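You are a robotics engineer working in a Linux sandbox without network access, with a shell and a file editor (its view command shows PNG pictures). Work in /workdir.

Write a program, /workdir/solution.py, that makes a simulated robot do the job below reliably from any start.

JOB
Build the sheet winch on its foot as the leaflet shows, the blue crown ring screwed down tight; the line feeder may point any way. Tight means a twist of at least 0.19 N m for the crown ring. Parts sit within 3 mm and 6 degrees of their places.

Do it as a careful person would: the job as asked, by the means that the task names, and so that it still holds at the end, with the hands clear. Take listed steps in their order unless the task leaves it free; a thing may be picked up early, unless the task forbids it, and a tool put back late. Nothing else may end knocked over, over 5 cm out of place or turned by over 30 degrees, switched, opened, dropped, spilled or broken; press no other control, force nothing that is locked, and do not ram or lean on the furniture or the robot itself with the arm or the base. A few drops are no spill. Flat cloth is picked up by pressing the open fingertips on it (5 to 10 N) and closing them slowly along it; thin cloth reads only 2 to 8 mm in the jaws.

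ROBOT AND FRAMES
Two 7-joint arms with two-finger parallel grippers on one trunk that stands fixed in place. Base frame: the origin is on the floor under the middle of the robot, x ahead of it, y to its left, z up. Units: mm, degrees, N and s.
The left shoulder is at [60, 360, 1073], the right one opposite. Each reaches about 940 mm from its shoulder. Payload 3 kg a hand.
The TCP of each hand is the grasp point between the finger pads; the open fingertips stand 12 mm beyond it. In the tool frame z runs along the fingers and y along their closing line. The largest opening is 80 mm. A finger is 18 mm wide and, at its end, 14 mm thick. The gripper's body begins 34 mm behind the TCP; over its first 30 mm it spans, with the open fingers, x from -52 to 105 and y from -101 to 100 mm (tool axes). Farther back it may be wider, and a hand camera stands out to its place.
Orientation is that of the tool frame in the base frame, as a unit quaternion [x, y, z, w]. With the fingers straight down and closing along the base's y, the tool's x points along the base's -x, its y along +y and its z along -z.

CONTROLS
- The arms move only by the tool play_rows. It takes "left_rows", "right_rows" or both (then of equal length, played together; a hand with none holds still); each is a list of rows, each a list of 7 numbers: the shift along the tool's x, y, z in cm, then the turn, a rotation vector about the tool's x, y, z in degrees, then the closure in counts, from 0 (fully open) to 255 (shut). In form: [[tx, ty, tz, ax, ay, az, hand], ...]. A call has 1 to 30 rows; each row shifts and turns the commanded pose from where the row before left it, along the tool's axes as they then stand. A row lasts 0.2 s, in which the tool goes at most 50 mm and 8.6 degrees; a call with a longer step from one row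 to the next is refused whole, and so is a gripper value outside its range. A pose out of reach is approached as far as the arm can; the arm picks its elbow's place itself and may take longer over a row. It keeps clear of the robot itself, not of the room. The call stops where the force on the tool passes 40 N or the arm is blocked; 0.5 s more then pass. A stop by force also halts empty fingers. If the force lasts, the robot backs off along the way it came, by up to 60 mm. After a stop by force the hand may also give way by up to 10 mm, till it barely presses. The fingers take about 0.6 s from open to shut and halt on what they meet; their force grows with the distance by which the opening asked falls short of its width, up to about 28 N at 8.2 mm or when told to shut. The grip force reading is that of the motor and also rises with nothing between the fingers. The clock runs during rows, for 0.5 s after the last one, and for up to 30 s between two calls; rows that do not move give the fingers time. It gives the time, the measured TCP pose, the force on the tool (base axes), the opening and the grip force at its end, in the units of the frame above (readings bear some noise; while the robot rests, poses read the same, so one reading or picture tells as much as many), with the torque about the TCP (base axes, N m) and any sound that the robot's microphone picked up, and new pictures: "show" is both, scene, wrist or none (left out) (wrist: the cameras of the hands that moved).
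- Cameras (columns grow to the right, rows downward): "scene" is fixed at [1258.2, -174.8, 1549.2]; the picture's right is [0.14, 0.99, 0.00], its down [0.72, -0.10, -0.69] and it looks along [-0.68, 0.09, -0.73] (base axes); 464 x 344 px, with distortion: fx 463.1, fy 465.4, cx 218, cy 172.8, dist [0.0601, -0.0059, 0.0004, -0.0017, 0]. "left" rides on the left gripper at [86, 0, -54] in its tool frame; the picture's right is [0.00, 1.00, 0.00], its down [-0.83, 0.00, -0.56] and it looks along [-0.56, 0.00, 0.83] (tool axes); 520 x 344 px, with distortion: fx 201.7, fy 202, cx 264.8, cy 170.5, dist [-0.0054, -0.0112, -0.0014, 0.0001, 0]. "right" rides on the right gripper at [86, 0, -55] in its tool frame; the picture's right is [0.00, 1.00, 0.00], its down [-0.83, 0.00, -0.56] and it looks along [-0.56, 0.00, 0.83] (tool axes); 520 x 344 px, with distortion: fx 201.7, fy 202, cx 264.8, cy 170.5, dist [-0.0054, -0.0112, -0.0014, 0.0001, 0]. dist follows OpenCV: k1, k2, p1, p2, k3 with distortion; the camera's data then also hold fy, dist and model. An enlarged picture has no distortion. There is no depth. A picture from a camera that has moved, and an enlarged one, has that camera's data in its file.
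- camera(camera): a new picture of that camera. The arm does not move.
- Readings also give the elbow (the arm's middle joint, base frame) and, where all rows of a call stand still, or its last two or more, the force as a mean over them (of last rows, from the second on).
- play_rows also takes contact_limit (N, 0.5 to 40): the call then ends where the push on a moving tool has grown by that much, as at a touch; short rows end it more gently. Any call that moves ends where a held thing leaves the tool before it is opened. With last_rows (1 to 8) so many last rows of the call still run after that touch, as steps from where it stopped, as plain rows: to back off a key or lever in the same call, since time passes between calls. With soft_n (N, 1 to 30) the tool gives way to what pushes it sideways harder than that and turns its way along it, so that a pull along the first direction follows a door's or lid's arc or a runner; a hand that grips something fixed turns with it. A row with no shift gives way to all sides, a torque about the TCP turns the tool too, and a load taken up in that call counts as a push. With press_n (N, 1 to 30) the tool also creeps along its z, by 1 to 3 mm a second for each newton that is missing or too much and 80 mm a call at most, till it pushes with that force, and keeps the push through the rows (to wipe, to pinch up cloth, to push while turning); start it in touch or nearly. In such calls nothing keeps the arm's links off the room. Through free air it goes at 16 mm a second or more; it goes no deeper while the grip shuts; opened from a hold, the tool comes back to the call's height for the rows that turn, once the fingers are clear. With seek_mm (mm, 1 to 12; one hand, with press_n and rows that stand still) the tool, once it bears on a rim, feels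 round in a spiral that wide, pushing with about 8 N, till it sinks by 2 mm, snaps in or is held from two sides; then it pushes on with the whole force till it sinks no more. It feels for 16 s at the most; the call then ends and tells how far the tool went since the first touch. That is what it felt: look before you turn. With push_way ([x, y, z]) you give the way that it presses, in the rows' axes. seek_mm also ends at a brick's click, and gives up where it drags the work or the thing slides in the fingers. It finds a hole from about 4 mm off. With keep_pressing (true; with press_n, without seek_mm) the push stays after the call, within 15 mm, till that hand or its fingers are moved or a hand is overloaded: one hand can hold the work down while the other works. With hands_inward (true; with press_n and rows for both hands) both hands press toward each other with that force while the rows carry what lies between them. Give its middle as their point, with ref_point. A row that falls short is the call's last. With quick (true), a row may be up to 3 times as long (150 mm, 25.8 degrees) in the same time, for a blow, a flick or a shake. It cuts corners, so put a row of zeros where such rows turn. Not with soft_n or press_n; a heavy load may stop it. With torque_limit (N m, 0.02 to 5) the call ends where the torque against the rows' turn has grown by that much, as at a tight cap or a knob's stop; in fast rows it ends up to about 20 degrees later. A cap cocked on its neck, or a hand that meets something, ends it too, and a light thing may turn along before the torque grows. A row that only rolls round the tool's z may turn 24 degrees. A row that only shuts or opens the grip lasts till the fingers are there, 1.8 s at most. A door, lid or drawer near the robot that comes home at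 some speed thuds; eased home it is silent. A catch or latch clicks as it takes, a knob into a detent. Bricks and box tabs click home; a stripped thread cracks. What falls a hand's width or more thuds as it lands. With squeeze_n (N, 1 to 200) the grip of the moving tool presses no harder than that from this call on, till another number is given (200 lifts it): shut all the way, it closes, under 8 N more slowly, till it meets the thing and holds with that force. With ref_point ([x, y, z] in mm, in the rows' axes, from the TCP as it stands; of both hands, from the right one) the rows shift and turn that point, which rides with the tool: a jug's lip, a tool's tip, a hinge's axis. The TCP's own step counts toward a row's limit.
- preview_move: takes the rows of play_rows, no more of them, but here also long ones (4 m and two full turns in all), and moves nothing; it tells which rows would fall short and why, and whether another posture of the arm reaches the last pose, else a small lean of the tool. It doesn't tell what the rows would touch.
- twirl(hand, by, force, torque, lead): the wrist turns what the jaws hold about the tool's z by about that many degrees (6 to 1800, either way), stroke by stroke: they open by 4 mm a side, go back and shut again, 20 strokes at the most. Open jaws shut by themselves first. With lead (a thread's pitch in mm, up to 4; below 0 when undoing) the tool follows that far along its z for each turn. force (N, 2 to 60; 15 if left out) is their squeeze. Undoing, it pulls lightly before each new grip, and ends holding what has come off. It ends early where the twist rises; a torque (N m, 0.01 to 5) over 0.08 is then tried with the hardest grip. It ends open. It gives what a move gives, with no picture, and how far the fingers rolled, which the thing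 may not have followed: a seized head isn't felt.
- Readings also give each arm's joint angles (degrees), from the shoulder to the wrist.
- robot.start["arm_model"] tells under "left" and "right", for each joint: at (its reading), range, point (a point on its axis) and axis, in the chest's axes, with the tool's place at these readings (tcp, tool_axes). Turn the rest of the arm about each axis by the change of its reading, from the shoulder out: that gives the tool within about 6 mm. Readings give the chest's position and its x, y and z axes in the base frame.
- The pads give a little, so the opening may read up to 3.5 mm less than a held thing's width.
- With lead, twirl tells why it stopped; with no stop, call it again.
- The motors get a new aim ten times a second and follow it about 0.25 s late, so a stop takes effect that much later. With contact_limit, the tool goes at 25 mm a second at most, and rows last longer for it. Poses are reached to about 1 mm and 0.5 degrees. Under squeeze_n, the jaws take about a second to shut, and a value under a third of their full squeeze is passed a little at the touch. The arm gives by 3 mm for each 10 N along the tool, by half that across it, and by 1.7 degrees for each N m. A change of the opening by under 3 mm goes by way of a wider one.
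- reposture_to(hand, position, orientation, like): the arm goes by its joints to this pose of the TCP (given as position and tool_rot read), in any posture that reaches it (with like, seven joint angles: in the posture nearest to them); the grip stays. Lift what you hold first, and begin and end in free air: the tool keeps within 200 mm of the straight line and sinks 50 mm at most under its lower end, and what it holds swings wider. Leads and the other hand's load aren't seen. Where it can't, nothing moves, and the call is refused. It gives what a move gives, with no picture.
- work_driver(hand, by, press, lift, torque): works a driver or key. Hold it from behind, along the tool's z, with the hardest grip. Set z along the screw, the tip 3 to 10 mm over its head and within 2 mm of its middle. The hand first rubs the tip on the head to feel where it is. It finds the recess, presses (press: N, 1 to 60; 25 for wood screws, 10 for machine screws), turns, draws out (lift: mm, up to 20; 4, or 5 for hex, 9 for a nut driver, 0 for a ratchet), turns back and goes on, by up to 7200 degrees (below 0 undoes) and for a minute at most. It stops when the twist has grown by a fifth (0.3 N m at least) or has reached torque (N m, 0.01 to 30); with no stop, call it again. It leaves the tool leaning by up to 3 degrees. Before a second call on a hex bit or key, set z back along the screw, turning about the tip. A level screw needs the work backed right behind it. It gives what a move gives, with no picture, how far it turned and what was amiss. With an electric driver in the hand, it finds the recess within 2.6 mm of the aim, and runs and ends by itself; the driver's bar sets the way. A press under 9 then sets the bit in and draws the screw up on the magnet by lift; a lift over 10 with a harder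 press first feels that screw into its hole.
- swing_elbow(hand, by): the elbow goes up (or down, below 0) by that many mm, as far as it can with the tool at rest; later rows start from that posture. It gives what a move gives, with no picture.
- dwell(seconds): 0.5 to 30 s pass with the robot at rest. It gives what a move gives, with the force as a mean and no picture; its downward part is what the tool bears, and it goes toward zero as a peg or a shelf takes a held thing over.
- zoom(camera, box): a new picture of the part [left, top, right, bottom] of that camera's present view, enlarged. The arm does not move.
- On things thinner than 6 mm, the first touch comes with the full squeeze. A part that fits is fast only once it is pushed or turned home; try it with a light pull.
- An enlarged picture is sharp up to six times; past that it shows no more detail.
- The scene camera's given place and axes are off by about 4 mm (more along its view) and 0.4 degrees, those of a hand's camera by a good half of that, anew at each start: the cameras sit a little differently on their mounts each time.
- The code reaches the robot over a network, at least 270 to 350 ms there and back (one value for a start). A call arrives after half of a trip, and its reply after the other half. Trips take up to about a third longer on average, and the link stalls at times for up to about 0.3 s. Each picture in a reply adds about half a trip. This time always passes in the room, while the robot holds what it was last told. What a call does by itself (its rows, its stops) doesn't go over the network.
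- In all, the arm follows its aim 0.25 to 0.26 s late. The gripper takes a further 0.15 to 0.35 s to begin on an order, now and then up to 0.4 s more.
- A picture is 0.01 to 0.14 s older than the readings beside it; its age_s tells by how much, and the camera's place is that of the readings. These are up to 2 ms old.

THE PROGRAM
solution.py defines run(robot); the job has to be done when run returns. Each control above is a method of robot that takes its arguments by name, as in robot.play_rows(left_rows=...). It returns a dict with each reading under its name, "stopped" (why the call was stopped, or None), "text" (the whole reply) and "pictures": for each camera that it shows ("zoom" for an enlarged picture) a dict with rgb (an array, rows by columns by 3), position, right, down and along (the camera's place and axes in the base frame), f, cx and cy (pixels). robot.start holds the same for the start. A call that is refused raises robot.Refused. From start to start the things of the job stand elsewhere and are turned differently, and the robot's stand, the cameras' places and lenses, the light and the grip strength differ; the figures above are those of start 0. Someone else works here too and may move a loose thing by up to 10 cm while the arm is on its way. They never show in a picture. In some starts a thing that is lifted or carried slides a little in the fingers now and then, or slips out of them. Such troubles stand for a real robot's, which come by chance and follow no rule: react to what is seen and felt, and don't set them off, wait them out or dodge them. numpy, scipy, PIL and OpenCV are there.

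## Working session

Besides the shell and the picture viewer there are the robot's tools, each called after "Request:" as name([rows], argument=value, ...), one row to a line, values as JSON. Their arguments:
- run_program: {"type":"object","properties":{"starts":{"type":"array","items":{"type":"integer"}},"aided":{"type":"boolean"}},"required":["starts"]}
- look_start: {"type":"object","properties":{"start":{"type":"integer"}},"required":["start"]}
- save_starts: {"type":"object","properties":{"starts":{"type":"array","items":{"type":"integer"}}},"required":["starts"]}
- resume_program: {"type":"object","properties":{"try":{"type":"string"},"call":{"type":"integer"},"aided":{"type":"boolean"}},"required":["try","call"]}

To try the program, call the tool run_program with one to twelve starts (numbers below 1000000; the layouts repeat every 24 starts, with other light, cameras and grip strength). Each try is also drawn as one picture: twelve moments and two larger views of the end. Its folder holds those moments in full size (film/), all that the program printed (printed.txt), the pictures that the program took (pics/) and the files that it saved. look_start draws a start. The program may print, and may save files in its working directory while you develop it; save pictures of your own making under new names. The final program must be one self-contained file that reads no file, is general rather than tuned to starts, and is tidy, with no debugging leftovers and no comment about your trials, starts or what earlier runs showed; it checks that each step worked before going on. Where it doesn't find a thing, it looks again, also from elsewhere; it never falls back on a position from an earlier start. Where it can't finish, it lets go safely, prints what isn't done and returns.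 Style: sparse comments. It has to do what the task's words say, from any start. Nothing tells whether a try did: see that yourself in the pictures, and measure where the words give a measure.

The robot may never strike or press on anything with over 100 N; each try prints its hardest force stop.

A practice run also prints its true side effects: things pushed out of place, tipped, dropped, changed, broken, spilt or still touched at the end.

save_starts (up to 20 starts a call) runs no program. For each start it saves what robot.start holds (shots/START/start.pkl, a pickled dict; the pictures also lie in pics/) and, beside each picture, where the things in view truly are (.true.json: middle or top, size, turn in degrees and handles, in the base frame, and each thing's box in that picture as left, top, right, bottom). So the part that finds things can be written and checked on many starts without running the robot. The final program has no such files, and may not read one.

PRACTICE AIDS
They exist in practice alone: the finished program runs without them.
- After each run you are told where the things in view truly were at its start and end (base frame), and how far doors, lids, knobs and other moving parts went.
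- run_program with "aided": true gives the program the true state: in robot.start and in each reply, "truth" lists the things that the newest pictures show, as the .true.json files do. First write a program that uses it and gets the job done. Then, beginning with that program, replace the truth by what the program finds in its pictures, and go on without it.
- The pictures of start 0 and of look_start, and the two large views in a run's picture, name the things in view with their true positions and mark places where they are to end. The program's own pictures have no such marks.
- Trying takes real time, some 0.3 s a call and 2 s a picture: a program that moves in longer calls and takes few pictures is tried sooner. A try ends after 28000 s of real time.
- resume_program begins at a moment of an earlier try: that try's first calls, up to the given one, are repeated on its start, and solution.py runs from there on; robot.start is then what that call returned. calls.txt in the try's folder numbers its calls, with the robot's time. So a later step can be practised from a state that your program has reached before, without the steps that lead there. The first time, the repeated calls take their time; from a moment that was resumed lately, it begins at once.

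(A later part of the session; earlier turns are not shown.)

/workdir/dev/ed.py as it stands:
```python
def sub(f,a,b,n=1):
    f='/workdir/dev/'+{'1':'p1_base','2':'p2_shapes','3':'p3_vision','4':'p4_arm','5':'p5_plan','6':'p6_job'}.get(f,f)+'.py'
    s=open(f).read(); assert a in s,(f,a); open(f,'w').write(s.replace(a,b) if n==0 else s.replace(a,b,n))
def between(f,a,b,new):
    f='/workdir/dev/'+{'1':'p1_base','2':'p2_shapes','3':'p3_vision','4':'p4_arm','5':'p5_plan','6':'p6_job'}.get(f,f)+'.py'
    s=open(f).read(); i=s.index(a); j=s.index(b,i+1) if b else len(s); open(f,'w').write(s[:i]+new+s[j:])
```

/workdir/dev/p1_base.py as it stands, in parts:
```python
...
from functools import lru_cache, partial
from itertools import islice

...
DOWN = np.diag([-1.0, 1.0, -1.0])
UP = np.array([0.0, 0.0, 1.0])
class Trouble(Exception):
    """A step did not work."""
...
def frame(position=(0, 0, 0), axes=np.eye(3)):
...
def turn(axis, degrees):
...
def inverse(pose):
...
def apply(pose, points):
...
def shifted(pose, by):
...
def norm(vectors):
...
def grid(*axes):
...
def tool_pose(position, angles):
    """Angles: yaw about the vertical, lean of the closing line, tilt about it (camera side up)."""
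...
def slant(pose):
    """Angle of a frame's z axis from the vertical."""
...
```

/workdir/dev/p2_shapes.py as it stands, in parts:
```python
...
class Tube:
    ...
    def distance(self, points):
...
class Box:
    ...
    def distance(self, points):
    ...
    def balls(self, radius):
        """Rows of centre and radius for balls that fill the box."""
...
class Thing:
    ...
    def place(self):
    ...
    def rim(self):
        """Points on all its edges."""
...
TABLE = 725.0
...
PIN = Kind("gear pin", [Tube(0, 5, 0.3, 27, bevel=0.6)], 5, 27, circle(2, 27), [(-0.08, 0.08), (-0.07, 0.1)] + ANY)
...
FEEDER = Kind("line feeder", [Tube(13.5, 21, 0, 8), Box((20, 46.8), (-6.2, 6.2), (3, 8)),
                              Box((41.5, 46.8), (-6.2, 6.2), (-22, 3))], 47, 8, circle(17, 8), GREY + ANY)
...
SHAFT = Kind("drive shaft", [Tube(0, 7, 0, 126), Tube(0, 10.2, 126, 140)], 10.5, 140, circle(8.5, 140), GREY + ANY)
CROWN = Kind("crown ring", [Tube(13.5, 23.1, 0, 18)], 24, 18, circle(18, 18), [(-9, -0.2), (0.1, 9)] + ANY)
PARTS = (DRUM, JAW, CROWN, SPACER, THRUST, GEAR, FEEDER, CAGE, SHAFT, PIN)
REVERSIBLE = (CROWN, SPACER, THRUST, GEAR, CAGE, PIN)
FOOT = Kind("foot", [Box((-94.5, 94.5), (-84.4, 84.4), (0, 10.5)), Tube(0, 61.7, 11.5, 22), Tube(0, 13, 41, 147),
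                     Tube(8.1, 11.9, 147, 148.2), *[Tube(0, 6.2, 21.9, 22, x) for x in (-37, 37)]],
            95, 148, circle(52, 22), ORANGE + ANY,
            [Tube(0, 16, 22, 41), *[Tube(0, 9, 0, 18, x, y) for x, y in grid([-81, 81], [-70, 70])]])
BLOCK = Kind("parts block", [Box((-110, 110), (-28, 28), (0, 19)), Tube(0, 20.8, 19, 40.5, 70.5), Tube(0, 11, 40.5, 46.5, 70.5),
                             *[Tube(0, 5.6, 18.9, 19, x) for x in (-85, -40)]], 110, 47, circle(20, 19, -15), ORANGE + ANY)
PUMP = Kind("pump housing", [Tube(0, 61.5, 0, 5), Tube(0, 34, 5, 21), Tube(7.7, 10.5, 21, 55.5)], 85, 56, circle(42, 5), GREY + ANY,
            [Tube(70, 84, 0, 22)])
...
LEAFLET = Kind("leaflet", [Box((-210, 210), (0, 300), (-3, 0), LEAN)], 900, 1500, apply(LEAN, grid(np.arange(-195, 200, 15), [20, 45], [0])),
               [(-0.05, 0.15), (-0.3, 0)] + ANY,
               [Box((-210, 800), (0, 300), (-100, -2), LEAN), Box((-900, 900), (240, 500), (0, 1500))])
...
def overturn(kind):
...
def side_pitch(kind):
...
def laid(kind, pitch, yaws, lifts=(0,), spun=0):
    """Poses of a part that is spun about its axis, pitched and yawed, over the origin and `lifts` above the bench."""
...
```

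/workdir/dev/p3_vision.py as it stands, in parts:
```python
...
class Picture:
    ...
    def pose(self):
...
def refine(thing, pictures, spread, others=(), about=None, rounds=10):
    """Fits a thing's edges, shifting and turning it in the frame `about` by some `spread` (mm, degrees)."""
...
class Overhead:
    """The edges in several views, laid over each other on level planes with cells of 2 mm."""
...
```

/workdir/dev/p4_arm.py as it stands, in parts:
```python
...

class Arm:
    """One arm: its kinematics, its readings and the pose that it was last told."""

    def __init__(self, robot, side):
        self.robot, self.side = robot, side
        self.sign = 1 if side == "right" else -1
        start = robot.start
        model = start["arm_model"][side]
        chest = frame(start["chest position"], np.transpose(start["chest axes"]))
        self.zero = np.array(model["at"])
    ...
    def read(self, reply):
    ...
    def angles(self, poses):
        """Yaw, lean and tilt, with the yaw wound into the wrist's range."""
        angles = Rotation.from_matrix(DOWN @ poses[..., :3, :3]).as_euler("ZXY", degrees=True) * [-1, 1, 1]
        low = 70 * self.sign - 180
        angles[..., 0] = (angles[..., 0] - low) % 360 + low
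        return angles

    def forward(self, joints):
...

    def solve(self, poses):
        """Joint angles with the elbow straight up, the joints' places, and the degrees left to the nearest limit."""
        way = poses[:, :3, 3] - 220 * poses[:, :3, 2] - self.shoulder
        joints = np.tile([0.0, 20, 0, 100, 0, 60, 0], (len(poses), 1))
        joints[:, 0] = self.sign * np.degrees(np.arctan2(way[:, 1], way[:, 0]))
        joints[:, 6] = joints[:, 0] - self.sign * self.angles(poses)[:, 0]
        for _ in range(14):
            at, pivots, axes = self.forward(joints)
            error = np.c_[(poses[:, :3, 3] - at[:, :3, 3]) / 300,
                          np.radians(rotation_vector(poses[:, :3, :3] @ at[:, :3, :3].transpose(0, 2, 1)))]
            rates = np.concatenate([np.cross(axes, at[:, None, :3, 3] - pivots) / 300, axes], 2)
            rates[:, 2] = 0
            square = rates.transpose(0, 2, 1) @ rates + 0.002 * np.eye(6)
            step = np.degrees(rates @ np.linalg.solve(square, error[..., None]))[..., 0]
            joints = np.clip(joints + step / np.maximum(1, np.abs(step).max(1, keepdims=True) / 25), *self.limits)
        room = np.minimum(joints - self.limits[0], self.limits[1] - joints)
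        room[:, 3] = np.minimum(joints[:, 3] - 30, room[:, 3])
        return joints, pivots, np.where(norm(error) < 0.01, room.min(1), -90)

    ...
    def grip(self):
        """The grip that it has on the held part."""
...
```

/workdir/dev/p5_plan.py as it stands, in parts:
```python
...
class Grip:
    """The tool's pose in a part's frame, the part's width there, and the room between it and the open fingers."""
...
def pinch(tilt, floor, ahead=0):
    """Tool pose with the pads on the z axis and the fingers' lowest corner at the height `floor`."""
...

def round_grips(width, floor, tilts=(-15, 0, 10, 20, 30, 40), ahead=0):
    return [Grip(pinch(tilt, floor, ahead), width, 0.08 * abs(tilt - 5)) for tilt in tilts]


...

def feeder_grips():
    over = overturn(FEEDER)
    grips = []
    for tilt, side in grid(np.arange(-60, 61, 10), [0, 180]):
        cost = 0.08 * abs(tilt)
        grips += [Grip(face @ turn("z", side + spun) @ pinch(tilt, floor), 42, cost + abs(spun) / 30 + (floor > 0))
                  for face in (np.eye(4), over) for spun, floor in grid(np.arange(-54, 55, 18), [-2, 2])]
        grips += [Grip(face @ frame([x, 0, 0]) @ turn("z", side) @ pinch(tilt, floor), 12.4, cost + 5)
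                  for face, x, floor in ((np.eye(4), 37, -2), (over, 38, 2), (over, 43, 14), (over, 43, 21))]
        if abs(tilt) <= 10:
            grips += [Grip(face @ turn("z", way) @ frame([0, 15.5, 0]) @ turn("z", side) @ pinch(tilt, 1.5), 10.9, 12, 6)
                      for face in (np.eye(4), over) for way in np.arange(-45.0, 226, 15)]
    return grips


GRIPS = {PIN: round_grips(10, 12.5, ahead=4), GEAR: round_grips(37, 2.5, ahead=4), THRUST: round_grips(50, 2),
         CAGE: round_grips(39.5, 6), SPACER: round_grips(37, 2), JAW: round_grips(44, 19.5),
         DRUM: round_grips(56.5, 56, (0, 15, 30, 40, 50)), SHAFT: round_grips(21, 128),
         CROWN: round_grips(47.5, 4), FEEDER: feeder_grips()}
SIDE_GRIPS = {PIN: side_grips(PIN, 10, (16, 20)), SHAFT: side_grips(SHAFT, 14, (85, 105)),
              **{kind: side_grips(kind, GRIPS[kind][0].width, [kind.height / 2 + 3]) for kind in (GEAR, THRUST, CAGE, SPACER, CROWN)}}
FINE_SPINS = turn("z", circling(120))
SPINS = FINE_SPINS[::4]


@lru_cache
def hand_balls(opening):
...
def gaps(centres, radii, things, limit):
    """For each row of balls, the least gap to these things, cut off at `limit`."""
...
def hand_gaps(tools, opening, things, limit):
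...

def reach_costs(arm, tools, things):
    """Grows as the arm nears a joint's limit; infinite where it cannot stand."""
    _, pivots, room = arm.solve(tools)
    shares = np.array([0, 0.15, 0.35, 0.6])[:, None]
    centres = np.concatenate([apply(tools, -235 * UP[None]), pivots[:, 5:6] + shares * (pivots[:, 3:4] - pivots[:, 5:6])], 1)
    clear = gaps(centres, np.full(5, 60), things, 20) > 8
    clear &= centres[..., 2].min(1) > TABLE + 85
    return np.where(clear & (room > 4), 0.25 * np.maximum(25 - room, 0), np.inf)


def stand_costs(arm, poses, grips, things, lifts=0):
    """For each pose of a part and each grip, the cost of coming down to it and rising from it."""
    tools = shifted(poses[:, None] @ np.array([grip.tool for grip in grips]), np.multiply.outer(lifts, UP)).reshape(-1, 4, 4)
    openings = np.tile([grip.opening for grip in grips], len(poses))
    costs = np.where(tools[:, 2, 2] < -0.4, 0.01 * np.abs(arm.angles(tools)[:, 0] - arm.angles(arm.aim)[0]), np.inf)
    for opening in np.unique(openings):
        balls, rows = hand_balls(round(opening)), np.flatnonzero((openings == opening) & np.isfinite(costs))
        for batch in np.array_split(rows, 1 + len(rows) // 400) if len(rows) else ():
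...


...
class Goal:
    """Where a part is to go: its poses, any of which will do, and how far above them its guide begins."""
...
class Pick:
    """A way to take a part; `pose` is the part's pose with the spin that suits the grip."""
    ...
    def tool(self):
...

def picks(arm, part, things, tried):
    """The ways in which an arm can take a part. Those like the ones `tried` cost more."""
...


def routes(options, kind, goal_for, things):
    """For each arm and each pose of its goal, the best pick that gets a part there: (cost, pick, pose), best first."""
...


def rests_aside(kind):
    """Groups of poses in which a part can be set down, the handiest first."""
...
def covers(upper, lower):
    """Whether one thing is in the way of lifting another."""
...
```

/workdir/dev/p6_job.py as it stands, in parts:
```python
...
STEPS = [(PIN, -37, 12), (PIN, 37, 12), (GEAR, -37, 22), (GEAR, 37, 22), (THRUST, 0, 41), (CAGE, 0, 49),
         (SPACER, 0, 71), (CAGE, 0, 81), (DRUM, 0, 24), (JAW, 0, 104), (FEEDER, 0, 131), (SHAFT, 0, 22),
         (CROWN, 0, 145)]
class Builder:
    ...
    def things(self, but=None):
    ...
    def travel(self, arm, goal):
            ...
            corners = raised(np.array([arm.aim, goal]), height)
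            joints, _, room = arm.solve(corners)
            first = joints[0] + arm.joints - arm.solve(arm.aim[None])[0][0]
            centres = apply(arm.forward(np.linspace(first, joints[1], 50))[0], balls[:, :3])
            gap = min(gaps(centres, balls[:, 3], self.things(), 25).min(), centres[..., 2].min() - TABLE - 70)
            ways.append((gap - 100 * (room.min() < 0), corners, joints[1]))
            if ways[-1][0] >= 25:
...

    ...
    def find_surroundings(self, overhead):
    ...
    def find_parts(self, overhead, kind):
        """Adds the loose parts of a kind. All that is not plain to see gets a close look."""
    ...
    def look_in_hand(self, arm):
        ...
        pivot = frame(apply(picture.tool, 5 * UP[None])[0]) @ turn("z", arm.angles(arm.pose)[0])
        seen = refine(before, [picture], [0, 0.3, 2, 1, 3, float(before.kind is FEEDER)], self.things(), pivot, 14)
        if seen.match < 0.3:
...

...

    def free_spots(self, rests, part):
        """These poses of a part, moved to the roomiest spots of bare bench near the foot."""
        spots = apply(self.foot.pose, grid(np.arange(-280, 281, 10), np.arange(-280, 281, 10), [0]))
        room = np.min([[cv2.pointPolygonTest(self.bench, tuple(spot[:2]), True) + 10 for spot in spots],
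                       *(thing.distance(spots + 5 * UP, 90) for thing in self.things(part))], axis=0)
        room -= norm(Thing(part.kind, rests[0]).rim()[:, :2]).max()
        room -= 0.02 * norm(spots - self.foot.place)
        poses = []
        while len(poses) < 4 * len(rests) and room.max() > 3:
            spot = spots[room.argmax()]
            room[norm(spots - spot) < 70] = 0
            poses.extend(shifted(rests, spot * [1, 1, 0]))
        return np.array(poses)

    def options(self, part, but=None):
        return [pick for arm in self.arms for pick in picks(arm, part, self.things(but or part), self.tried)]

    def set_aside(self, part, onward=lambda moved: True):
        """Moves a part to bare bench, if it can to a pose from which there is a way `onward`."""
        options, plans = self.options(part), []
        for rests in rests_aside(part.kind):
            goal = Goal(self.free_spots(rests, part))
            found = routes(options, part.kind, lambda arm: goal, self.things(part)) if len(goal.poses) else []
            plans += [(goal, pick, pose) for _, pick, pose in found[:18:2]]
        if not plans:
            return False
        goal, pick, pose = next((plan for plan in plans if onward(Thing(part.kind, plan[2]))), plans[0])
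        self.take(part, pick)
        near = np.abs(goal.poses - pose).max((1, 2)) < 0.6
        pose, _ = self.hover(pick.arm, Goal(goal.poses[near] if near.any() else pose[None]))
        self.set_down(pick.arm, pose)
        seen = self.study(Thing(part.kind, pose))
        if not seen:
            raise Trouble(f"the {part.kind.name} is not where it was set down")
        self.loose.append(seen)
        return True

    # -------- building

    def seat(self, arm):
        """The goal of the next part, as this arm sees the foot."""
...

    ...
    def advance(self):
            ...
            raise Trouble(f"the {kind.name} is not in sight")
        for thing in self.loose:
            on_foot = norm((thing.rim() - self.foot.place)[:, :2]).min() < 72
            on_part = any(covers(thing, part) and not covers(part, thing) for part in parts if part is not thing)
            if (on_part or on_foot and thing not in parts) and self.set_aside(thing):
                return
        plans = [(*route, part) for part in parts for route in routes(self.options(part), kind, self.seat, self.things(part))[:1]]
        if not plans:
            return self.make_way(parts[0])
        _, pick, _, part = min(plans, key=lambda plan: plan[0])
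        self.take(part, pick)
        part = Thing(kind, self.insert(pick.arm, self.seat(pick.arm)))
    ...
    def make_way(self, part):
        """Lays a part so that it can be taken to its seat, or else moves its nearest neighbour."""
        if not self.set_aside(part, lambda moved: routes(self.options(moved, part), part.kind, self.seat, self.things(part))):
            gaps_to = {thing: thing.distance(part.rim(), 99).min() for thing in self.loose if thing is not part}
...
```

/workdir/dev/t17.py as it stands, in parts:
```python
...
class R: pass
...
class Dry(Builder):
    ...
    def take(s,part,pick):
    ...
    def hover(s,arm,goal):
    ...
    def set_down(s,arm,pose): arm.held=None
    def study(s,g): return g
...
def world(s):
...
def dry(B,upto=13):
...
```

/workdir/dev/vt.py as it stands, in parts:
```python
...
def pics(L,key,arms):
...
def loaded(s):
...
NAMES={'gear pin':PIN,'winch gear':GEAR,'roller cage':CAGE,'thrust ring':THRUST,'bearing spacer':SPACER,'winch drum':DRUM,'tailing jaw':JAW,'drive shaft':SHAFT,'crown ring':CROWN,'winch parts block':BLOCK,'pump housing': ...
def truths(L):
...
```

View /workdir/tmp/m.png

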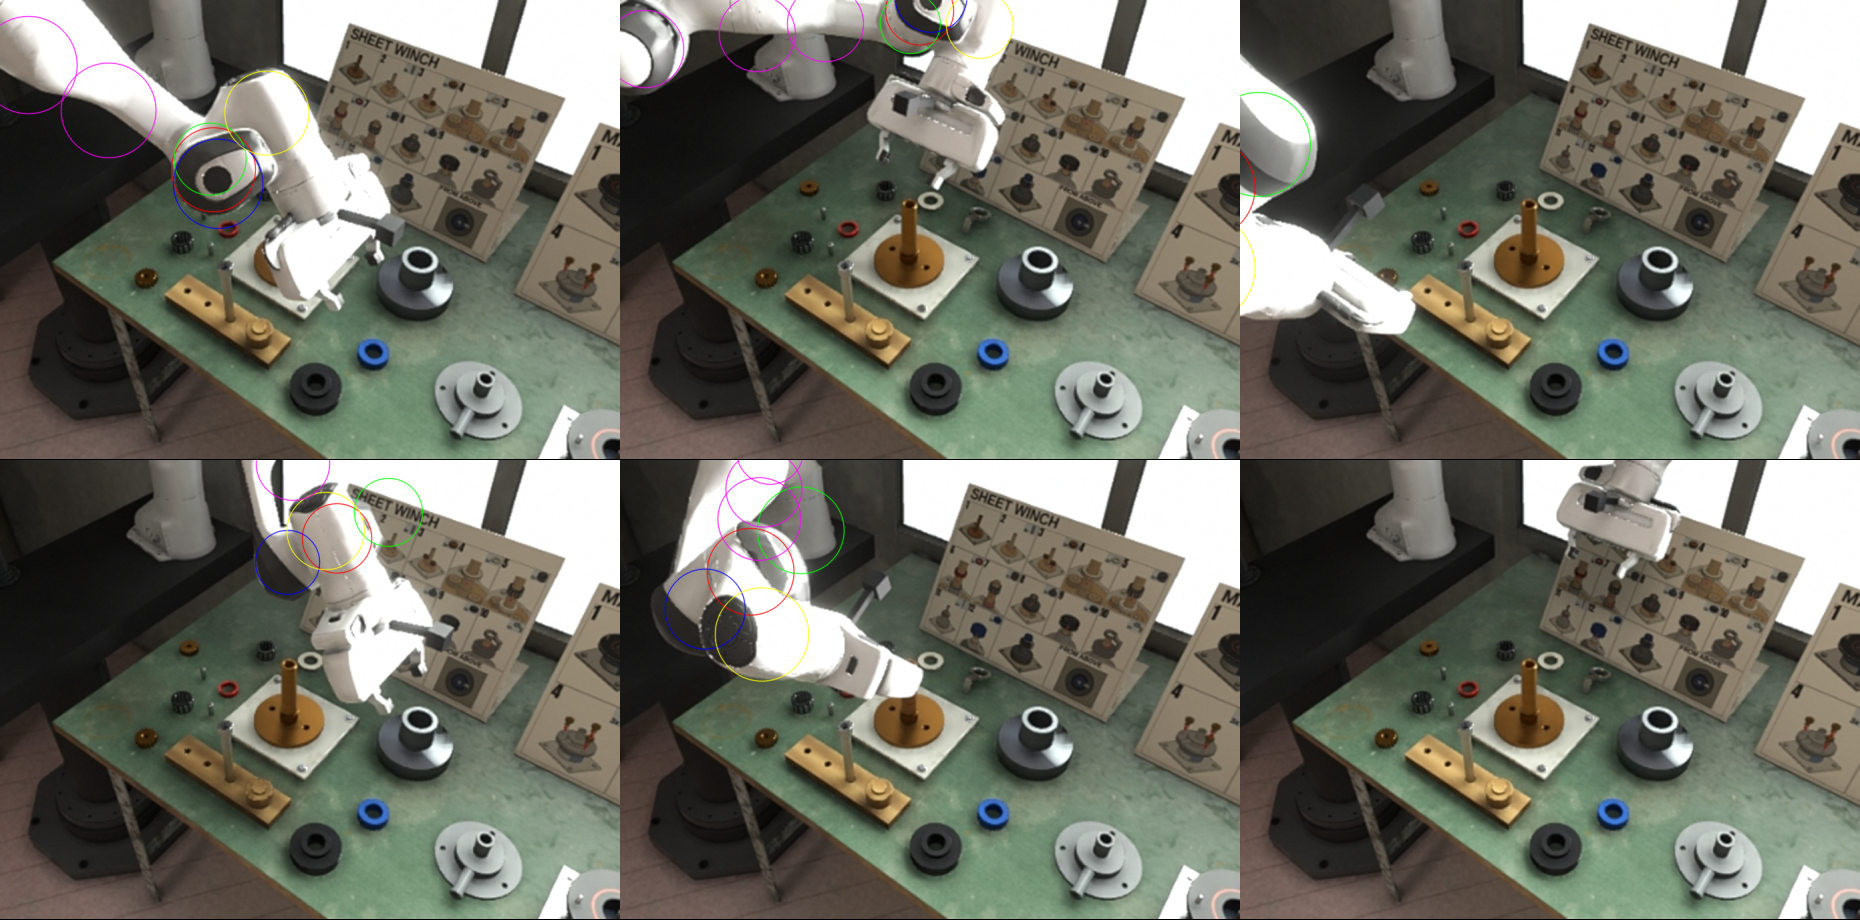

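```bash
cd /workdir; cat > /tmp/e4.py <<'EOF'
exec(open('/workdir/dev/ed.py').read())
sub('4','''class Arm:
''','''# Balls of the forearm: share of the way from the wrist to the elbow, offset along the wrist's axis, radius.
FOREARM = np.array([[0, 20, 46], [0, -35, 50], [0, -85, 48], [0.18, -85, 38], [0.36, -60, 45], [0.58, 0, 60], [0.8, 0, 62]])
LINK_RADII = np.r_[FOREARM[:, 2], 50, 46]


class Arm:
''')
sub('4','''    def solve(self, poses):
        """Joint angles with the elbow straight up, the joints' places, and the degrees left to the nearest limit."""
''','''    def links(self, joints):
        """Centres of the balls that stand for the forearm and the wrist."""
        tools, pivots, axes = self.forward(joints)
        wrist, elbow = pivots[:, 5:6], pivots[:, 3:4]
        forearm = wrist + FOREARM[:, :1] * (elbow - wrist) + FOREARM[:, 1:2] * axes[:, 5:6]
        return np.concatenate([forearm, apply(tools, np.outer([-235, -175], UP))], 1)

    def solve(self, poses):
        """Joint angles with the elbow straight up, and the degrees left to the nearest limit."""
''')
sub('4','return joints, pivots, np.where','return joints, np.where')
between('5','def reach_costs','def stand_costs','''def link_gaps(arm, joints, things, limit):
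    centres = arm.links(joints)
    return np.minimum(gaps(centres, LINK_RADII, things, limit), (centres[..., 2] - LINK_RADII).min(1) - TABLE)


def reach_costs(arm, tools, things):
    """Grows as the arm nears a joint's limit or a thing; infinite where it cannot stand."""
    joints, room = arm.solve(tools)
    gap = link_gaps(arm, joints, things, 40)
    return np.where((gap > 10) & (room > 3), 0.25 * np.maximum(25 - room, 0) + 0.3 * (40 - gap), np.inf)


''')
sub('5','tilts=(-15, 0, 10, 20, 30, 40)','tilts=(-15, 0, 10, 20, 25, 30, 35, 42, 50)')
sub('6','''            joints, _, room = arm.solve(corners)
            first = joints[0] + arm.joints - arm.solve(arm.aim[None])[0][0]
            centres = apply(arm.forward(np.linspace(first, joints[1], 50))[0], balls[:, :3])
            gap = min(gaps(centres, balls[:, 3], self.things(), 25).min(), centres[..., 2].min() - TABLE - 70)
''','''            joints, room = arm.solve(corners)
            path = np.linspace(joints[0] + arm.joints - arm.solve(arm.aim[None])[0][0], joints[1], 50)
            centres = apply(arm.forward(path)[0], balls[:, :3])
            gap = min(gaps(centres, balls[:, 3], self.things(), 25).min(), centres[..., 2].min() - TABLE - 70,
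                      link_gaps(arm, path, self.things(), 35).min() - 10)
''')
EOF
python /tmp/e4.py
export OMP_NUM_THREADS=1; (python dev/t17.py 5 9 10 3 > tmp/a.txt 2>&1 &  python dev/t17.py 15 17 19 4 > tmp/b.txt 2>&1; wait); cat tmp/a.txt tmp/b.txt
```

```text
p5_plan:136: UserWarning: Gimbal lock detected. Setting third angle to zero since it is not possible to uniquely determine all angles.
p5_plan:167: UserWarning: Gimbal lock detected. Setting third angle to zero since it is not possible to uniquely determine all angles.
5 pin r2 t10>12|pin l2 t10>13|gea r1 t10>12|gea l3 t10>13|rin l1 t10>11 d65|cag l5 t50>6|spa l6 t50>7|cag l5 t50>3|dru r5 t50>3|jaw r1 t10>2|fee l16 t-9>1 ASIDE t180 [763. 180.]|fee l2 t-0>1 ASIDE t180 [763. 180.]|fee l4 t-0>1 ASIDE t180 [760. 188.]|fee l6 t-30>2 ASIDE t90 [749. 173.]|fee l8 t30>7|sha r1 t10>8|rin r1 t0>1 162s
9 pin r2 t20>12|pin r7 t10>12|gea r2 t20>12|gea l3 t20>11|rin r2 t10>10 d65|cag l5 t50>6|spa r1 t10>9 d35|cag r5 t50>3|dru l6 t50>2|jaw r4 t20>1|fee r21 t1>1 ASIDE t180 [426. 131.]|fee l6 t-30>1 ASIDE t90 [403. 190.]|fee r6 t60>6|sha r1 t10>7|rin r1 t0>1 110s
10 pin r2 t10>12|pin l1 t10>13|gea r1 t10>12|gea l1 t10>13|rin l4 t25>11 d63|cag l5 t50>6|spa l8 t42>9|cag l5 t50>3|dru r6 t50>3|jaw r1 t10>2|fee r3 t-20>7|sha r1 t10>8|rin r1 t0>1 54s
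3 pin r3 t20>12|pin l7 t25>11|gea r2 t20>12|gea l3 t20>11|rin r1 t10>10 d65|cag l5 t50>6|spa r1 t10>9 d35|cag l6 t50>3|dru l6 t50>2|jaw r3 t-15>1|fee l4 t-9>6|sha r1 t10>7|rin r4 t20>1 59s
15 pin r1 t10>12|pin r4 t20>12|gea r2 t10>12|gea l1 t10>13|rin l2 t10>11 d65|cag l5 t50>6|spa l6 t42>9|cag l5 t50>3|dru r6 t50>3|jaw r2 t10>2|FAIL no grip suits the line feeder @[824.  40.]|sha r1 t10>8|rin r1 t0>1 66s
17 fee r7 t3>1 ASIDE t19 [464. 145.]|pin l6 t25>12|pin l9 t25>11|gea r2 t20>12|gea l2 t20>11|rin l2 t10>10 d65|cag l5 t50>6|spa l2 t10>9 d35|cag l6 t50>3|dru l6 t50>2|jaw r11 t50>1|fee r2 t20>7|sha r1 t10>7|rin r5 t25>1 68s
19 fee l8 t-1>1 ASIDE t19 [445. 150.]|pin r2 t20>12|pin l3 t25>11|gea r2 t20>12|gea l2 t20>11|rin l2 t10>10 d65|cag l1 t10>10 d53|spa l1 t10>9 d35|cag r6 t50>3|dru l6 t50>2|jaw l3 t10>1|fee r3 t-10>7|sha l1 t10>7|rin r4 t25>1 71s
4 pin r2 t20>12|pin l2 t20>11|gea r2 t20>12|gea l2 t20>11|rin l2 t10>10 d65|cag l5 t50>6|spa r1 t10>9 d35|cag l5 t50>3|dru l6 t50>2|jaw r2 t10>1|fee l5 t-2>6|sha r1 t10>7|rin r4 t25>1 53s
```

```bash
cd /workdir; cat > dev/t18.py <<'EOF'
__name__='x'; exec(open('/workdir/dev/t17.py').read())
B=world(15); part=[t for t in B.loose if t.kind is FEEDER][0]
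for t in B.things(): print(t.kind.name,t.place[:2].round(),end='; ')
things=[t for t in B.things(part) if t.kind in (FOOT,BLOCK,LEAFLET,SHAFT,CROWN,PUMP)]
for arm in B.arms:
    G=GRIPS[FEEDER]; tools=part.pose@np.array([g.tool for g in G]); ok=tools[:,2,2]<-.4
    gp=np.array([hand_gaps(t[None],g.width+5,things,12)[0] for t,g in zip(tools,G)]); j,room=arm.solve(tools); lg=link_gaps(arm,j,things,40)
    own=np.array([hand_gaps(g.tool[None],g.width+5,[Thing(FEEDER,np.eye(4))],5)[0] for g in G])
    print('\n',arm.side)
    idx=np.flatnonzero(ok&(room>-20)&(gp>-3))
    for i in idx[:22]: print(G[i].width,arm.angles(tools[i]).round(),'gap %.1f own %.1f room %.0f link %.0f'%(gp[i],own[i],room[i],lg[i]),j[i].round())
EOF
python dev/t18.py
```

```text
foot [750. -10.]; pump housing [ 702. -385.]; parts block [593.   7.]; leaflet [927.  67.]; gear pin [ 751. -142.]; gear [567. 163.]; roller cage [714. 131.]; gear pin [ 829. -143.]; gear [616. 259.]; roller cage [690. 275.]; thrust ring [787. 182.]; bearing spacer [880. 157.]; drum [ 842. -236.]; tailing jaw [ 673. -256.]; line feeder [824.  40.]; drive shaft [593.  -3.]; crown ring [ 581. -244.]; 
 right

 left
42 [-95.  -5. -54.] gap -0.3 own 2.5 room -5 link 40 [  13.   90.    0.   25.   60.   66. -111.]
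42 [-95.  -5. -44.] gap -1.8 own 2.5 room 3 link 40 [  15.   85.    0.   33.   51.   60. -107.]
42 [-95.  -5. -44.] gap -0.4 own 2.6 room 5 link 40 [  15.   83.    0.   35.   51.   60. -108.]
42 [-95.  -5. -34.] gap -1.2 own 2.6 room 9 link 40 [  17.   80.    0.   39.   40.   56. -101.]
42 [-95.  -5. -24.] gap -1.9 own 2.5 room 7 link 40 [ 19.  80.   0.  37.  27.  55. -91.]
10.9 [-101.   -4.   -3.] gap -1.7 own 2.5 room 6 link 40 [ 23.  80.   0.  36.   3.  59. -80.]
10.9 [79.  4.  3.] gap -1.7 own 2.5 room 6 link 40 [ 23.  80.   0.  36.   3.  59. 100.]
42 [85.  5. 24.] gap -1.9 own 2.5 room 7 link 40 [19. 80.  0. 37. 27. 55. 89.]
42 [85.  5. 34.] gap -1.2 own 2.6 room 9 link 40 [17. 80.  0. 39. 40. 56. 79.]
42 [85.  5. 44.] gap -1.8 own 2.5 room 3 link 40 [15. 85.  0. 33. 51. 60. 73.]
42 [85.  5. 44.] gap -0.4 own 2.6 room 5 link 40 [15. 83.  0. 35. 51. 60. 72.]
42 [85.  5. 54.] gap -0.3 own 2.5 room -5 link 40 [13. 90.  0. 25. 60. 66. 69.]
```

```bash
cd /workdir; cat > dev/t18.py <<'EOF'
__name__='x'; exec(open('/workdir/dev/t17.py').read())
B=world(15); part=[t for t in B.loose if t.kind is FEEDER][0]
things=[t for t in B.things(part) if t.kind in (FOOT,LEAFLET)]
arm=B.arms[1]
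print(part.pose.round(2))
for spun in (-54,-36,-18,0,18,36):
  for side in (0,180):
    for tilt in (-10,0,10,20):
        T=part.pose@turn('z',float(side+spun))@pinch(tilt,2); j,room=arm.solve(T[None]); b=hand_balls(47); P=apply(T,b[:,:3])
        g=[(t.distance(P,60)-b[:,3]) for t in things]
        if side==0: print(spun,side,tilt,arm.angles(T).round(),'room',room.round(),[(round(float(x.min()),1),b[x.argmin(),:3].round().tolist()) for x in g])
EOF
python dev/t18.py
```

```text
[[  0.65  -0.76  -0.09 823.96]
 [  0.75   0.65  -0.1   40.21]
 [  0.14  -0.01   0.99 740.57]
 [  0.     0.     0.     1.  ]]
-54 0 -10 [ -4.  -6. -15.] room [15.] [(-13.2, [16.0, -16.0, -136.0]), (28.0, [-16.0, -16.0, -170.0])]
-54 0 0 [-4. -6. -5.] room [-90.] [(1.6, [6.0, -34.0, 2.0]), (28.0, [-16.0, -16.0, -170.0])]
-54 0 10 [-4. -6.  5.] room [-90.] [(1.6, [6.0, -34.0, 9.0]), (28.0, [-16.0, -16.0, -170.0])]
-54 0 20 [-4. -6. 15.] room [-90.] [(1.3, [6.0, -34.0, 9.0]), (28.0, [-16.0, -16.0, -170.0])]
-36 0 -10 [ 14.  -4. -17.] room [9.] [(-15.9, [16.0, -16.0, -136.0]), (28.0, [-16.0, -16.0, -170.0])]
-36 0 0 [14. -4. -7.] room [-90.] [(1.2, [6.0, 30.0, 9.0]), (28.0, [-16.0, -16.0, -170.0])]
-36 0 10 [14. -4.  3.] room [-90.] [(-2.5, [85.0, -6.0, -74.0]), (28.0, [-16.0, -16.0, -170.0])]
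-36 0 20 [14. -4. 13.] room [-90.] [(-2.6, [97.0, -6.0, -66.0]), (28.0, [-16.0, -16.0, -170.0])]
-18 0 -10 [ 31.  -2. -18.] room [-4.] [(-19.2, [66.0, 0.0, -76.0]), (28.0, [-16.0, -16.0, -170.0])]
-18 0 0 [31. -2. -8.] room [-90.] [(-19.2, [74.0, 0.0, -94.0]), (28.0, [-16.0, -16.0, -170.0])]
-18 0 10 [31. -2.  2.] room [-90.] [(-20.0, [91.0, 0.0, -74.0]), (28.0, [-16.0, -16.0, -170.0])]
-18 0 20 [31. -2. 12.] room [-90.] [(-13.7, [97.0, 0.0, -58.0]), (28.0, [-16.0, -16.0, -170.0])]
0 0 -10 [ 49.   0. -18.] room [-90.] [(-16.0, [16.0, 16.0, -136.0]), (28.0, [-16.0, -16.0, -170.0])]
0 0 0 [49.  0. -8.] room [-90.] [(-2.3, [85.0, 6.0, -58.0]), (28.0, [-16.0, -16.0, -170.0])]
0 0 10 [49.  0.  2.] room [-90.] [(-4.0, [91.0, 6.0, -74.0]), (28.0, [-16.0, -16.0, -170.0])]
0 0 20 [49.  0. 12.] room [-90.] [(-3.8, [97.0, 6.0, -58.0]), (28.0, [-16.0, -16.0, -170.0])]
18 0 -10 [ 67.   3. -17.] room [-90.] [(-12.9, [16.0, 16.0, -136.0]), (28.0, [-16.0, -16.0, -170.0])]
18 0 0 [67.  3. -7.] room [-90.] [(4.6, [6.0, 34.0, 9.0]), (28.0, [-16.0, -16.0, -170.0])]
18 0 10 [67.  3.  3.] room [-90.] [(4.5, [6.0, 34.0, 9.0]), (28.0, [-16.0, -16.0, -170.0])]
18 0 20 [67.  3. 13.] room [-90.] [(4.2, [6.0, 34.0, 9.0]), (28.0, [-16.0, -16.0, -170.0])]
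36 0 -10 [ 85.   5. -16.] room [-90.] [(-4.6, [6.0, 68.0, -92.0]), (28.0, [-16.0, -16.0, -170.0])]
36 0 0 [85.  5. -6.] room [-90.] [(-4.4, [6.0, 34.0, 5.0]), (28.0, [-16.0, -16.0, -170.0])]
36 0 10 [85.  5.  4.] room [-90.] [(-4.5, [6.0, 34.0, 9.0]), (28.0, [-16.0, -16.0, -170.0])]
36 0 20 [85.  5. 14.] room [-3.] [(-3.2, [6.0, 34.0, 9.0]), (28.0, [-16.0, -16.0, -170.0])]
```

```bash
cd /workdir; cat > /tmp/e5.py <<'EOF'
exec(open('/workdir/dev/ed.py').read())
between('5','def feeder_grips','GRIPS = {PIN','''def feeder_grips():
    """Grips across the feeder's ring, its arm and its leg, from either face."""
    over = overturn(FEEDER)
    grips = []
    for tilt, side in grid(np.arange(-60, 61, 10), [0, 180]):
        cost = 0.08 * abs(tilt)
        grips += [Grip(face @ turn("z", side + spun) @ pinch(tilt, floor), 42, cost + abs(spun) / 30 + (floor > 0))
                  for face in (np.eye(4), over) for spun, floor in grid(np.arange(-54, 55, 18), [-2, 2])]
        grips += [Grip(face @ frame([x, 0, 0]) @ turn("z", side) @ pinch(tilt, floor), 12.4, cost + 5)
                  for face, x, floor in ((np.eye(4), 37, -2), (over, 38, 2), (over, 43, 14), (over, 43, 21))]
    return grips


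@lru_cache
def cramped_feeder_grips():
    """Leaning grips across the feeder's ring, and grips with one finger in its bore."""
    grips = []
    for face, side in product((np.eye(4), overturn(FEEDER)), (0, 180)):
        grips += [Grip(face @ turn("z", side + spun) @ frame(4 * UP) @ turn("x", lean) @ pinch(tilt, -3), 42, 10 + abs(lean) / 2, 6)
                  for spun, lean, tilt in grid(np.arange(-54, 55, 9), [-8, -4, 0, 4, 8], np.arange(-30, 31, 5))]
        grips += [Grip(face @ turn("z", way) @ frame([0, 15.5, 0]) @ turn("z", float(side)) @ pinch(tilt, 1.5), 10.9, 12, 6)
                  for way, tilt in grid(np.arange(-45, 226, 15), [-10, 0, 10])]
    return grips


''')
sub('5','0.08 * abs(tilt - 5)) for tilt','0.08 * abs(tilt - 5) + 0.2 * max(tilt - 30, 0)) for tilt')
between('5','def picks','def routes','''def picks(arm, part, things, tried, cramped):
    """The ways in which an arm can take a part; `cramped` ones leave less room. Those like the ones `tried` cost more."""
    kind = part.kind
    poses = part.pose[None] if kind is FEEDER else part.pose @ (SPINS[::15] if part.lying else FINE_SPINS[::2])
    if kind in REVERSIBLE and part.lying:
        poses = np.concatenate([poses, poses @ overturn(kind)])
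    grips = SIDE_GRIPS.get(kind, GRIPS[kind]) if part.lying else GRIPS[kind]
    if cramped:
        grips = [Grip(grip.tool, grip.width, grip.cost + 8, 5) for grip in grips] + (cramped_feeder_grips() if kind is FEEDER else [])
    costs = stand_costs(arm, poses, grips, things)
    for earlier in tried:
        tools = poses[:, None] @ np.array([grip.tool for grip in grips])
        costs += 10 * (earlier.arm is arm) * (np.abs(tools - earlier.tool)[..., :3, :3].max((2, 3)) < 0.4)
    return [Pick(arm, grip, pose, cost + grip.cost) for grip, cost, pose in zip(grips, costs.min(0), poses[costs.argmin(0)])
            if np.isfinite(cost) and hand_gaps(grip.tool[None], grip.opening, [Thing(kind, np.eye(4))], 5)[0] > 1.2]


''')
sub('1','import islice','import islice, product')
between('4','        angles = Rotation.from_matrix(DOWN @ poses','        low = 70','''        axes = DOWN @ poses[..., :3, :3]
        angles = np.degrees(np.stack([np.arctan2(axes[..., 0, 1], axes[..., 1, 1]), np.arcsin(np.clip(axes[..., 2, 1], -1, 1)),
                                      np.arctan2(-axes[..., 2, 0], axes[..., 2, 2])], -1))
''')
between('6','    def free_spots','    # -------- building','''    def free_spots(self, rests, part):
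        """These poses of a part, moved to roomy spots of bare bench that both arms reach well."""
        spots = apply(self.foot.pose, grid(np.arange(-300, 301, 10), np.arange(-300, 301, 10), [0]))
        room = np.min([[cv2.pointPolygonTest(self.bench, tuple(spot[:2]), True) + 10 for spot in spots],
                       *(thing.distance(spots + 5 * UP, 130) for thing in self.things(part))], axis=0)
        room -= norm(Thing(part.kind, rests[0]).rim()[:, :2]).max()
        merit = np.where(room > 5, np.minimum(room, 40) - 0.08 * norm(spots[:, :2] - [500, 0]), -np.inf)
        poses = []
        while len(poses) < 4 * len(rests) and np.isfinite(merit.max()):
            spot = spots[merit.argmax()]
            merit[norm(spots - spot) < 70] = -np.inf
            poses.extend(shifted(rests, spot * [1, 1, 0]))
        return np.array(poses)

    def routes(self, part, goal_for, instead_of=None, cramped=False):
        things = self.things(instead_of or part)
        options = [pick for arm in self.arms for pick in picks(arm, part, things, self.tried, cramped)]
        return routes(options, part.kind, goal_for, things)

    def routes_aside(self, part, rests, instead_of=None, cramped=False):
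        goal = Goal(self.free_spots(rests, instead_of or part))
        return self.routes(part, lambda arm: goal, instead_of, cramped) if len(goal.poses) else []

    def plan_aside(self, part, wanted):
        """A pick and a pose on bare bench for a part. A `wanted` one goes where it can be taken onward, if it can."""
        ways = rests_aside(part.kind)
        for cramped in (False, True):
            fallback = None
            for index, rests in enumerate(ways):
                for _, pick, pose in self.routes_aside(part, rests, None, cramped)[:24:3]:
                    moved = Thing(part.kind, pose)
                    if (not wanted or self.routes(moved, self.seat, part)
                            or any(self.routes_aside(moved, handier, part) for handier in ways[:index])):
                        return pick, pose
                    fallback = fallback or (pick, pose)
            if fallback:
                return fallback
        return None

    def set_aside(self, part, wanted=False):
        """Moves a part to bare bench. Returns whether there was a way."""
        plan = self.plan_aside(part, wanted)
        if not plan:
            return False
        pick, pose = plan
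        self.take(part, pick)
        centre = frame(Thing(part.kind, pose).centre)
        pose, _ = self.hover(pick.arm, Goal(centre @ turn("z", np.array([0.0, -10, 10])) @ inverse(centre) @ pose))
        self.set_down(pick.arm, pose)
        seen = self.study(Thing(part.kind, pose))
        if not seen:
            raise Trouble(f"the {part.kind.name} is not where it was set down")
        self.loose.append(seen)
        return True

''')
between('6','        for thing in self.loose:\n            on_foot','        _, pick, _, part = min','''        for thing in self.loose:
            on_foot = thing not in parts and self.foot.distance(thing.rim(), 9).min() < 3
            on_part = any(covers(thing, part) and not covers(part, thing) for part in parts if part is not thing)
            if (on_part or on_foot) and self.set_aside(thing):
                return
        plans = ([(*route, part) for part in parts for route in self.routes(part, self.seat)[:1]]
                 or [(*route, part) for part in parts for route in self.routes(part, self.seat, cramped=True)[:1]])
        if not plans:
            return self.make_way(parts[0])
''')
sub('6','''        if not self.set_aside(part, lambda moved: routes(self.options(moved, part), part.kind, self.seat, self.things(part))):''','''        if not self.set_aside(part, wanted=True):''')
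sub('6','''seen = refine(before, [picture], [0, 0.3, 2, 1, 3, float(before.kind is FEEDER)], self.things(), pivot, 14)''','''spread = [0, 0.3, 2, 2, 3, 1] if before.kind is FEEDER else [0, 0.3, 2, 1, 3, 0]
        seen = refine(before, [picture], spread, self.things(), pivot, 14)''')
EOF
python /tmp/e5.py; python - <<'EOF'
__name__='x'; import sys; sys.argv=['x']; exec(open('/workdir/dev/t17.py').read())
B=world(4); a=B.arms[0]; A=np.array([[10,5,20],[200,-20,-30],[-100,8,55.]]); print(a.angles(tool_pose(np.zeros(3),A)))
EOF
export OMP_NUM_THREADS=1; (python dev/t17.py 5 9 6 > tmp/a.txt 2>&1 &  python dev/t17.py 15 17 19 > tmp/b.txt 2>&1; wait); cat tmp/a.txt tmp/b.txt
```

```text
[[  10.    5.   20.]
 [ 200.  -20.  -30.]
 [-100.    8.   55.]]
5 pin r2 t10>12|pin l2 t10>13|gea r1 t10>12|gea l3 t10>13|rin l1 t10>11 d65|cag l1 t10>11 d53|spa l3 t-15>11 d33|cag l9 t50>3|dru r9 t50>3|jaw r1 t-0>1|fee l16 t-9>1 ASIDE t180 [623. 140.]|fee l5 t40>1 ASIDE t90 [675. 146.]|fee l8 t30>7|sha r1 t10>8|rin r1 t-0>1 59s
9 fee r17 t15>3 ASIDE t90 [416.   4.]|pin l3 t20>12|pin r7 t10>12|gea r2 t20>12|gea l3 t20>11|rin r2 t10>10 d65|cag r1 t10>10 d53|spa r1 t10>9 d35|cag r2 t10>9 d21|dru l10 t50>2|jaw r4 t20>1|fee l6 t60>6|sha r1 t10>7|rin r1 t-0>1 38s
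6 fee r11 t-29>1 ASIDE t20 [446. 225.]|pin r2 t20>12|pin l3 t20>11|gea r2 t20>12|gea l2 t20>11|rin l2 t10>10 d65|cag r1 t10>10 d53|spa l1 t10>9 d35|cag l2 t10>9 d21|dru l10 t50>2|jaw r2 t-0>1|fee r2 t-20>7|sha l1 t10>7|rin r5 t30>1 50s
15 fee l43 t-12!>1 ASIDE t20 [664. 177.]|pin r1 t10>12|pin r4 t20>12|gea r2 t10>12|gea l1 t10>13|rin l2 t10>11 d65|cag l1 t10>11 d53|spa l5 t25>10 d33|cag l2 t10>10 d21|dru r10 t50>3|jaw r2 t-0>1|fee l3 t10>6|sha r1 t10>8|rin r1 t-0>1 45s
17 fee r7 t3>1 ASIDE t19 [464. 145.]|pin l6 t25>12|pin l9 t25>11|gea r2 t20>12|gea l2 t20>11|rin l2 t10>10 d65|cag r1 t10>10 d53|spa l2 t10>9 d35|cag r1 t10>9 d21|dru l10 t50>2|jaw r15 t42>1|fee r2 t19>7|sha r1 t10>7|rin r5 t25>1 49s
19 fee l8 t-1>1 ASIDE t19 [445. 140.]|pin r2 t20>12|pin l3 t25>11|gea r2 t20>12|gea l2 t20>11|rin l2 t10>10 d65|cag l1 t10>10 d53|spa l1 t10>9 d35|cag l2 t10>9 d21|dru l10 t50>2|jaw l3 t10>1|fee r3 t-10>7|sha l1 t10>7|rin r4 t25>1 47s
```

```bash
cd /workdir; cat > dev/t20.py <<'EOF'
# offline survey: t20.py [again] starts
__name__='x'; exec(open('/workdir/dev/t17.py').read())
again=sys.argv[1]=='again'
for s in map(int,sys.argv[1+again:]):
    L,arms=loaded(s); P=pics(L,'survey',arms); t0=time.time(); T=truths(L); r=R(); r.start=L['start']; B=Dry(r); B.foot=arms['right'].foot; B.surveys=1+again
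    st=[]
    def study(g):
        c={FEEDER:[13,0,-7.5]}.get(g.kind,[0,0,0]); d=min([norm(apply(g.pose,np.array([c]))[0,:2]-t['centre'][:2]) for t in T if NAMES.get(t['name']) is g.kind]+[999])
        st.append('%s %.2f t%.0f %s'%(g.kind.name.split()[-1][:4],g.match,slant(g.pose),'ok' if d<12 else 'FALSE')); return Thing(g.kind,g.pose,.5) if d<12 else None
    B.study=study; O=Overhead(P,B.foot.place,540)
    try:
        B.find_surroundings(O)
        for k in PARTS: B.find_parts(O,k)
    except Trouble as e: print(e)
    out=[]
    for x in B.around+B.loose:
        c={LEAFLET:[0,96,0],FEEDER:[13,0,-7.5]}.get(x.kind,[0,0,0]); d=min([norm(apply(x.pose,np.array([c]))[0,:2]-t['centre'][:2]) for t in T if NAMES.get(t['name'],LEAFLET) is x.kind]+[999])
        out.append('%s%.0f%s'%(x.kind.name.split()[-1][:3],100*x.match,'' if d<4 else '!%d'%d))
    print(s,len(B.loose),' '.join(out),'| studied',st,'%.0fs'%(time.time()-t0),flush=True)
EOF
export OMP_NUM_THREADS=1; (python dev/t20.py 0 2 3 4 5 6 9 > tmp/a.txt 2>&1 &  python dev/t20.py 10 11 13 15 16 17 19 > tmp/b.txt 2>&1; wait); cat tmp/a.txt tmp/b.txt
```

```text
0 13 lea62 blo51 hou42!999 dru51 jaw55 rin60 spa64 rin58 gea57 gea48 fee50 cag38 cag37 sha46 pin57 pin48 | studied ['feed 0.49 t19 ok'] 19s
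2 13 lea67 blo51 hou46!999 dru56 jaw58 rin66 spa61 rin77 gea62 gea60 fee50 cag59 cag54 sha53 pin45 pin44 | studied ['feed 0.56 t21 ok'] 18s
3 13 lea77 blo55 hou42!999 dru62 jaw59 rin51 spa69 rin75 gea56 gea42 fee50 cag56 cag54 sha56 pin60 pin47 | studied ['feed 0.61 t20 ok'] 19s
4 13 lea70 blo42 hou41!999 dru50 jaw55 rin64 spa64 rin70 gea54 gea50 fee50 cag61 cag56 sha48 pin58 pin56 | studied ['feed 0.50 t19 ok'] 19s
5 13 lea68!4 blo53 hou50!8 dru58 jaw58 rin62 spa62 rin68 gea40 gea39 fee50 cag47 cag43 sha55 pin48 pin41 | studied ['feed 0.46 t179 ok'] 22s
6 13 lea77 blo56 hou45!9 dru48 jaw54 rin65 spa65 rin36 gea47 gea46 fee50 cag56 cag51 sha50 pin55 pin38 | studied ['feed 0.35 t24 ok', 'shaf 0.33 t0 ok'] 19s
9 13 lea70 blo53 hou41!999 dru55 jaw57 rin63 spa55 rin61 gea54 gea50 fee50 cag58 cag39 sha47 pin45 pin43 | studied ['feed 0.44 t149 ok'] 20s
10 13 lea74!708 blo54 hou48!8 dru56 jaw51 rin63 spa58 rin69 gea42 gea41 fee50 cag56 cag45 sha50 pin49 pin48 | studied ['feed 0.38 t21 ok', 'shaf 0.25 t0 ok'] 21s
11 13 lea58 blo49 hou50!999 dru61 jaw56 rin70 spa60 rin71 gea47 gea45 fee50 cag68 cag54 sha54 pin54 pin52 | studied ['feed 0.58 t20 ok'] 17s
13 13 lea72 blo52 hou45!999 dru56 jaw56 rin66 spa61 rin71 gea54 gea52 fee50 cag57 cag55 sha55 pin55 pin40 | studied ['feed 0.59 t4 ok'] 18s
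15 13 lea67!4 blo50 hou43!8 dru48 jaw60 rin59 spa58 rin63 gea38 gea50 fee50 cag49 cag39 sha50 pin65 pin56 | studied ['gear 0.34 t0 ok', 'feed 0.54 t7 ok', 'shaf 0.29 t0 ok'] 19s
16 13 lea71!4 blo49 hou48!8 dru56 jaw59 rin68 spa59 rin68 gea61 gea58 fee50 cag52 cag46 sha50 pin55 pin55 | studied ['feed 0.51 t34 ok', 'shaf 0.29 t0 ok'] 19s
17 13 lea76 blo59 hou48!999 dru64 jaw61 rin66 spa61 rin74 gea56 gea51 fee50 cag46 cag42 sha53 pin61 pin40 | studied ['feed 0.45 t23 ok'] 21s
19 13 lea71 blo64 hou41!7 dru52 jaw54 rin61 spa66 rin60 gea64 gea61 fee50 cag62 cag51 sha57 pin62 pin58 | studied ['feed 0.55 t10 ok'] 18s
```

```bash
cd /workdir; cat > dev/t21.py <<'EOF'
# lying parts dry run: t21.py start kindname step
__name__='x'; exec(open('/workdir/dev/t17.py').read())
s,kind,step=int(sys.argv[1]),globals()[sys.argv[2]],int(sys.argv[3]); rnd=np.random.default_rng(1)
for n in range(int(sys.argv[4])):
    B=world(s)
    for k in range(step):
        B.loose.remove([t for t in B.loose if t.kind is STEPS[k][0]][0]); B.built.append(Thing(STEPS[k][0],B.seat(B.active).poses[0]))
    B.loose=[t for t in B.loose if t.kind is not kind]
    while 1:
        xy=rnd.uniform([350,-150],[850,220]); part=Thing(kind,shifted(laid(kind,side_pitch(kind),[rnd.uniform(0,360)])[0],[*xy,0]))
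        if min(t.distance(part.rim(),9).min() for t in B.things())>0: break
    B.loose.append(part); t0=time.time(); dry(B,step+1); print(xy.round(),'|'.join(B.out),'%.0fs'%(time.time()-t0),flush=True)
EOF
export OMP_NUM_THREADS=1; (python dev/t21.py 3 PIN 1 10 > tmp/a.txt 2>&1 &  (python dev/t21.py 3 CAGE 5 5; python dev/t21.py 3 SHAFT 11 7) > tmp/b.txt 2>&1; wait); cat tmp/a.txt tmp/b.txt
```

```text
[606. 202.] pin l16 t44>25 d3 1s
[364. 129.] pin l11 t50>17 4s
[490.  30.] pin r4 t-0>1 ASIDE t90 [ 474. -110.]|pin l17 t50>17 6s
[488. -91.] pin r4 t-0>1 ASIDE t90 [ 474. -110.]|pin l17 t50>17 6s
[738.  77.] pin l21 t0>1 ASIDE t90 [ 460. -124.]|pin l11 t50>17 8s
[381.  87.] pin r5 t50>24 2s
[646. -54.] pin r15 t-0>1 ASIDE t90 [ 474. -110.]|pin l17 t50>17 6s
[744. -79.] pin r10 t0>1 ASIDE t90 [ 460. -124.]|pin l11 t50>17 9s
[ 446. -120.] pin r11 t50>24 3s
[ 487. -147.] pin l7 t50>17 2s
[606. 202.] cag l6 t44>11 d29 1s
[364. 129.] cag l6 t-32>8 1s
[490.  30.] cag r12 t44>11 d29 1s
[488. -91.] cag l8 t-27>8 1s
[738.  77.] cag l18 t0>1 ASIDE t90 [ 430. -111.]|cag l5 t-32>8 2s
[824. -35.] sha r7 t-26>10 d54 0s
[364. 129.] sha r6 t49>10 d32 1s
[452. -53.] sha r5 t-26>10 d34 1s
[831. 118.] sha l7 t1>1 ASIDE t88 [490. -80.]|sha l6 t49>10 d32 2s
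[370.  46.] sha r6 t49>10 d32 1s
[381.  87.] sha r5 t49>10 d32 1s
[424. 153.] sha l5 t49>10 d32 1s
```

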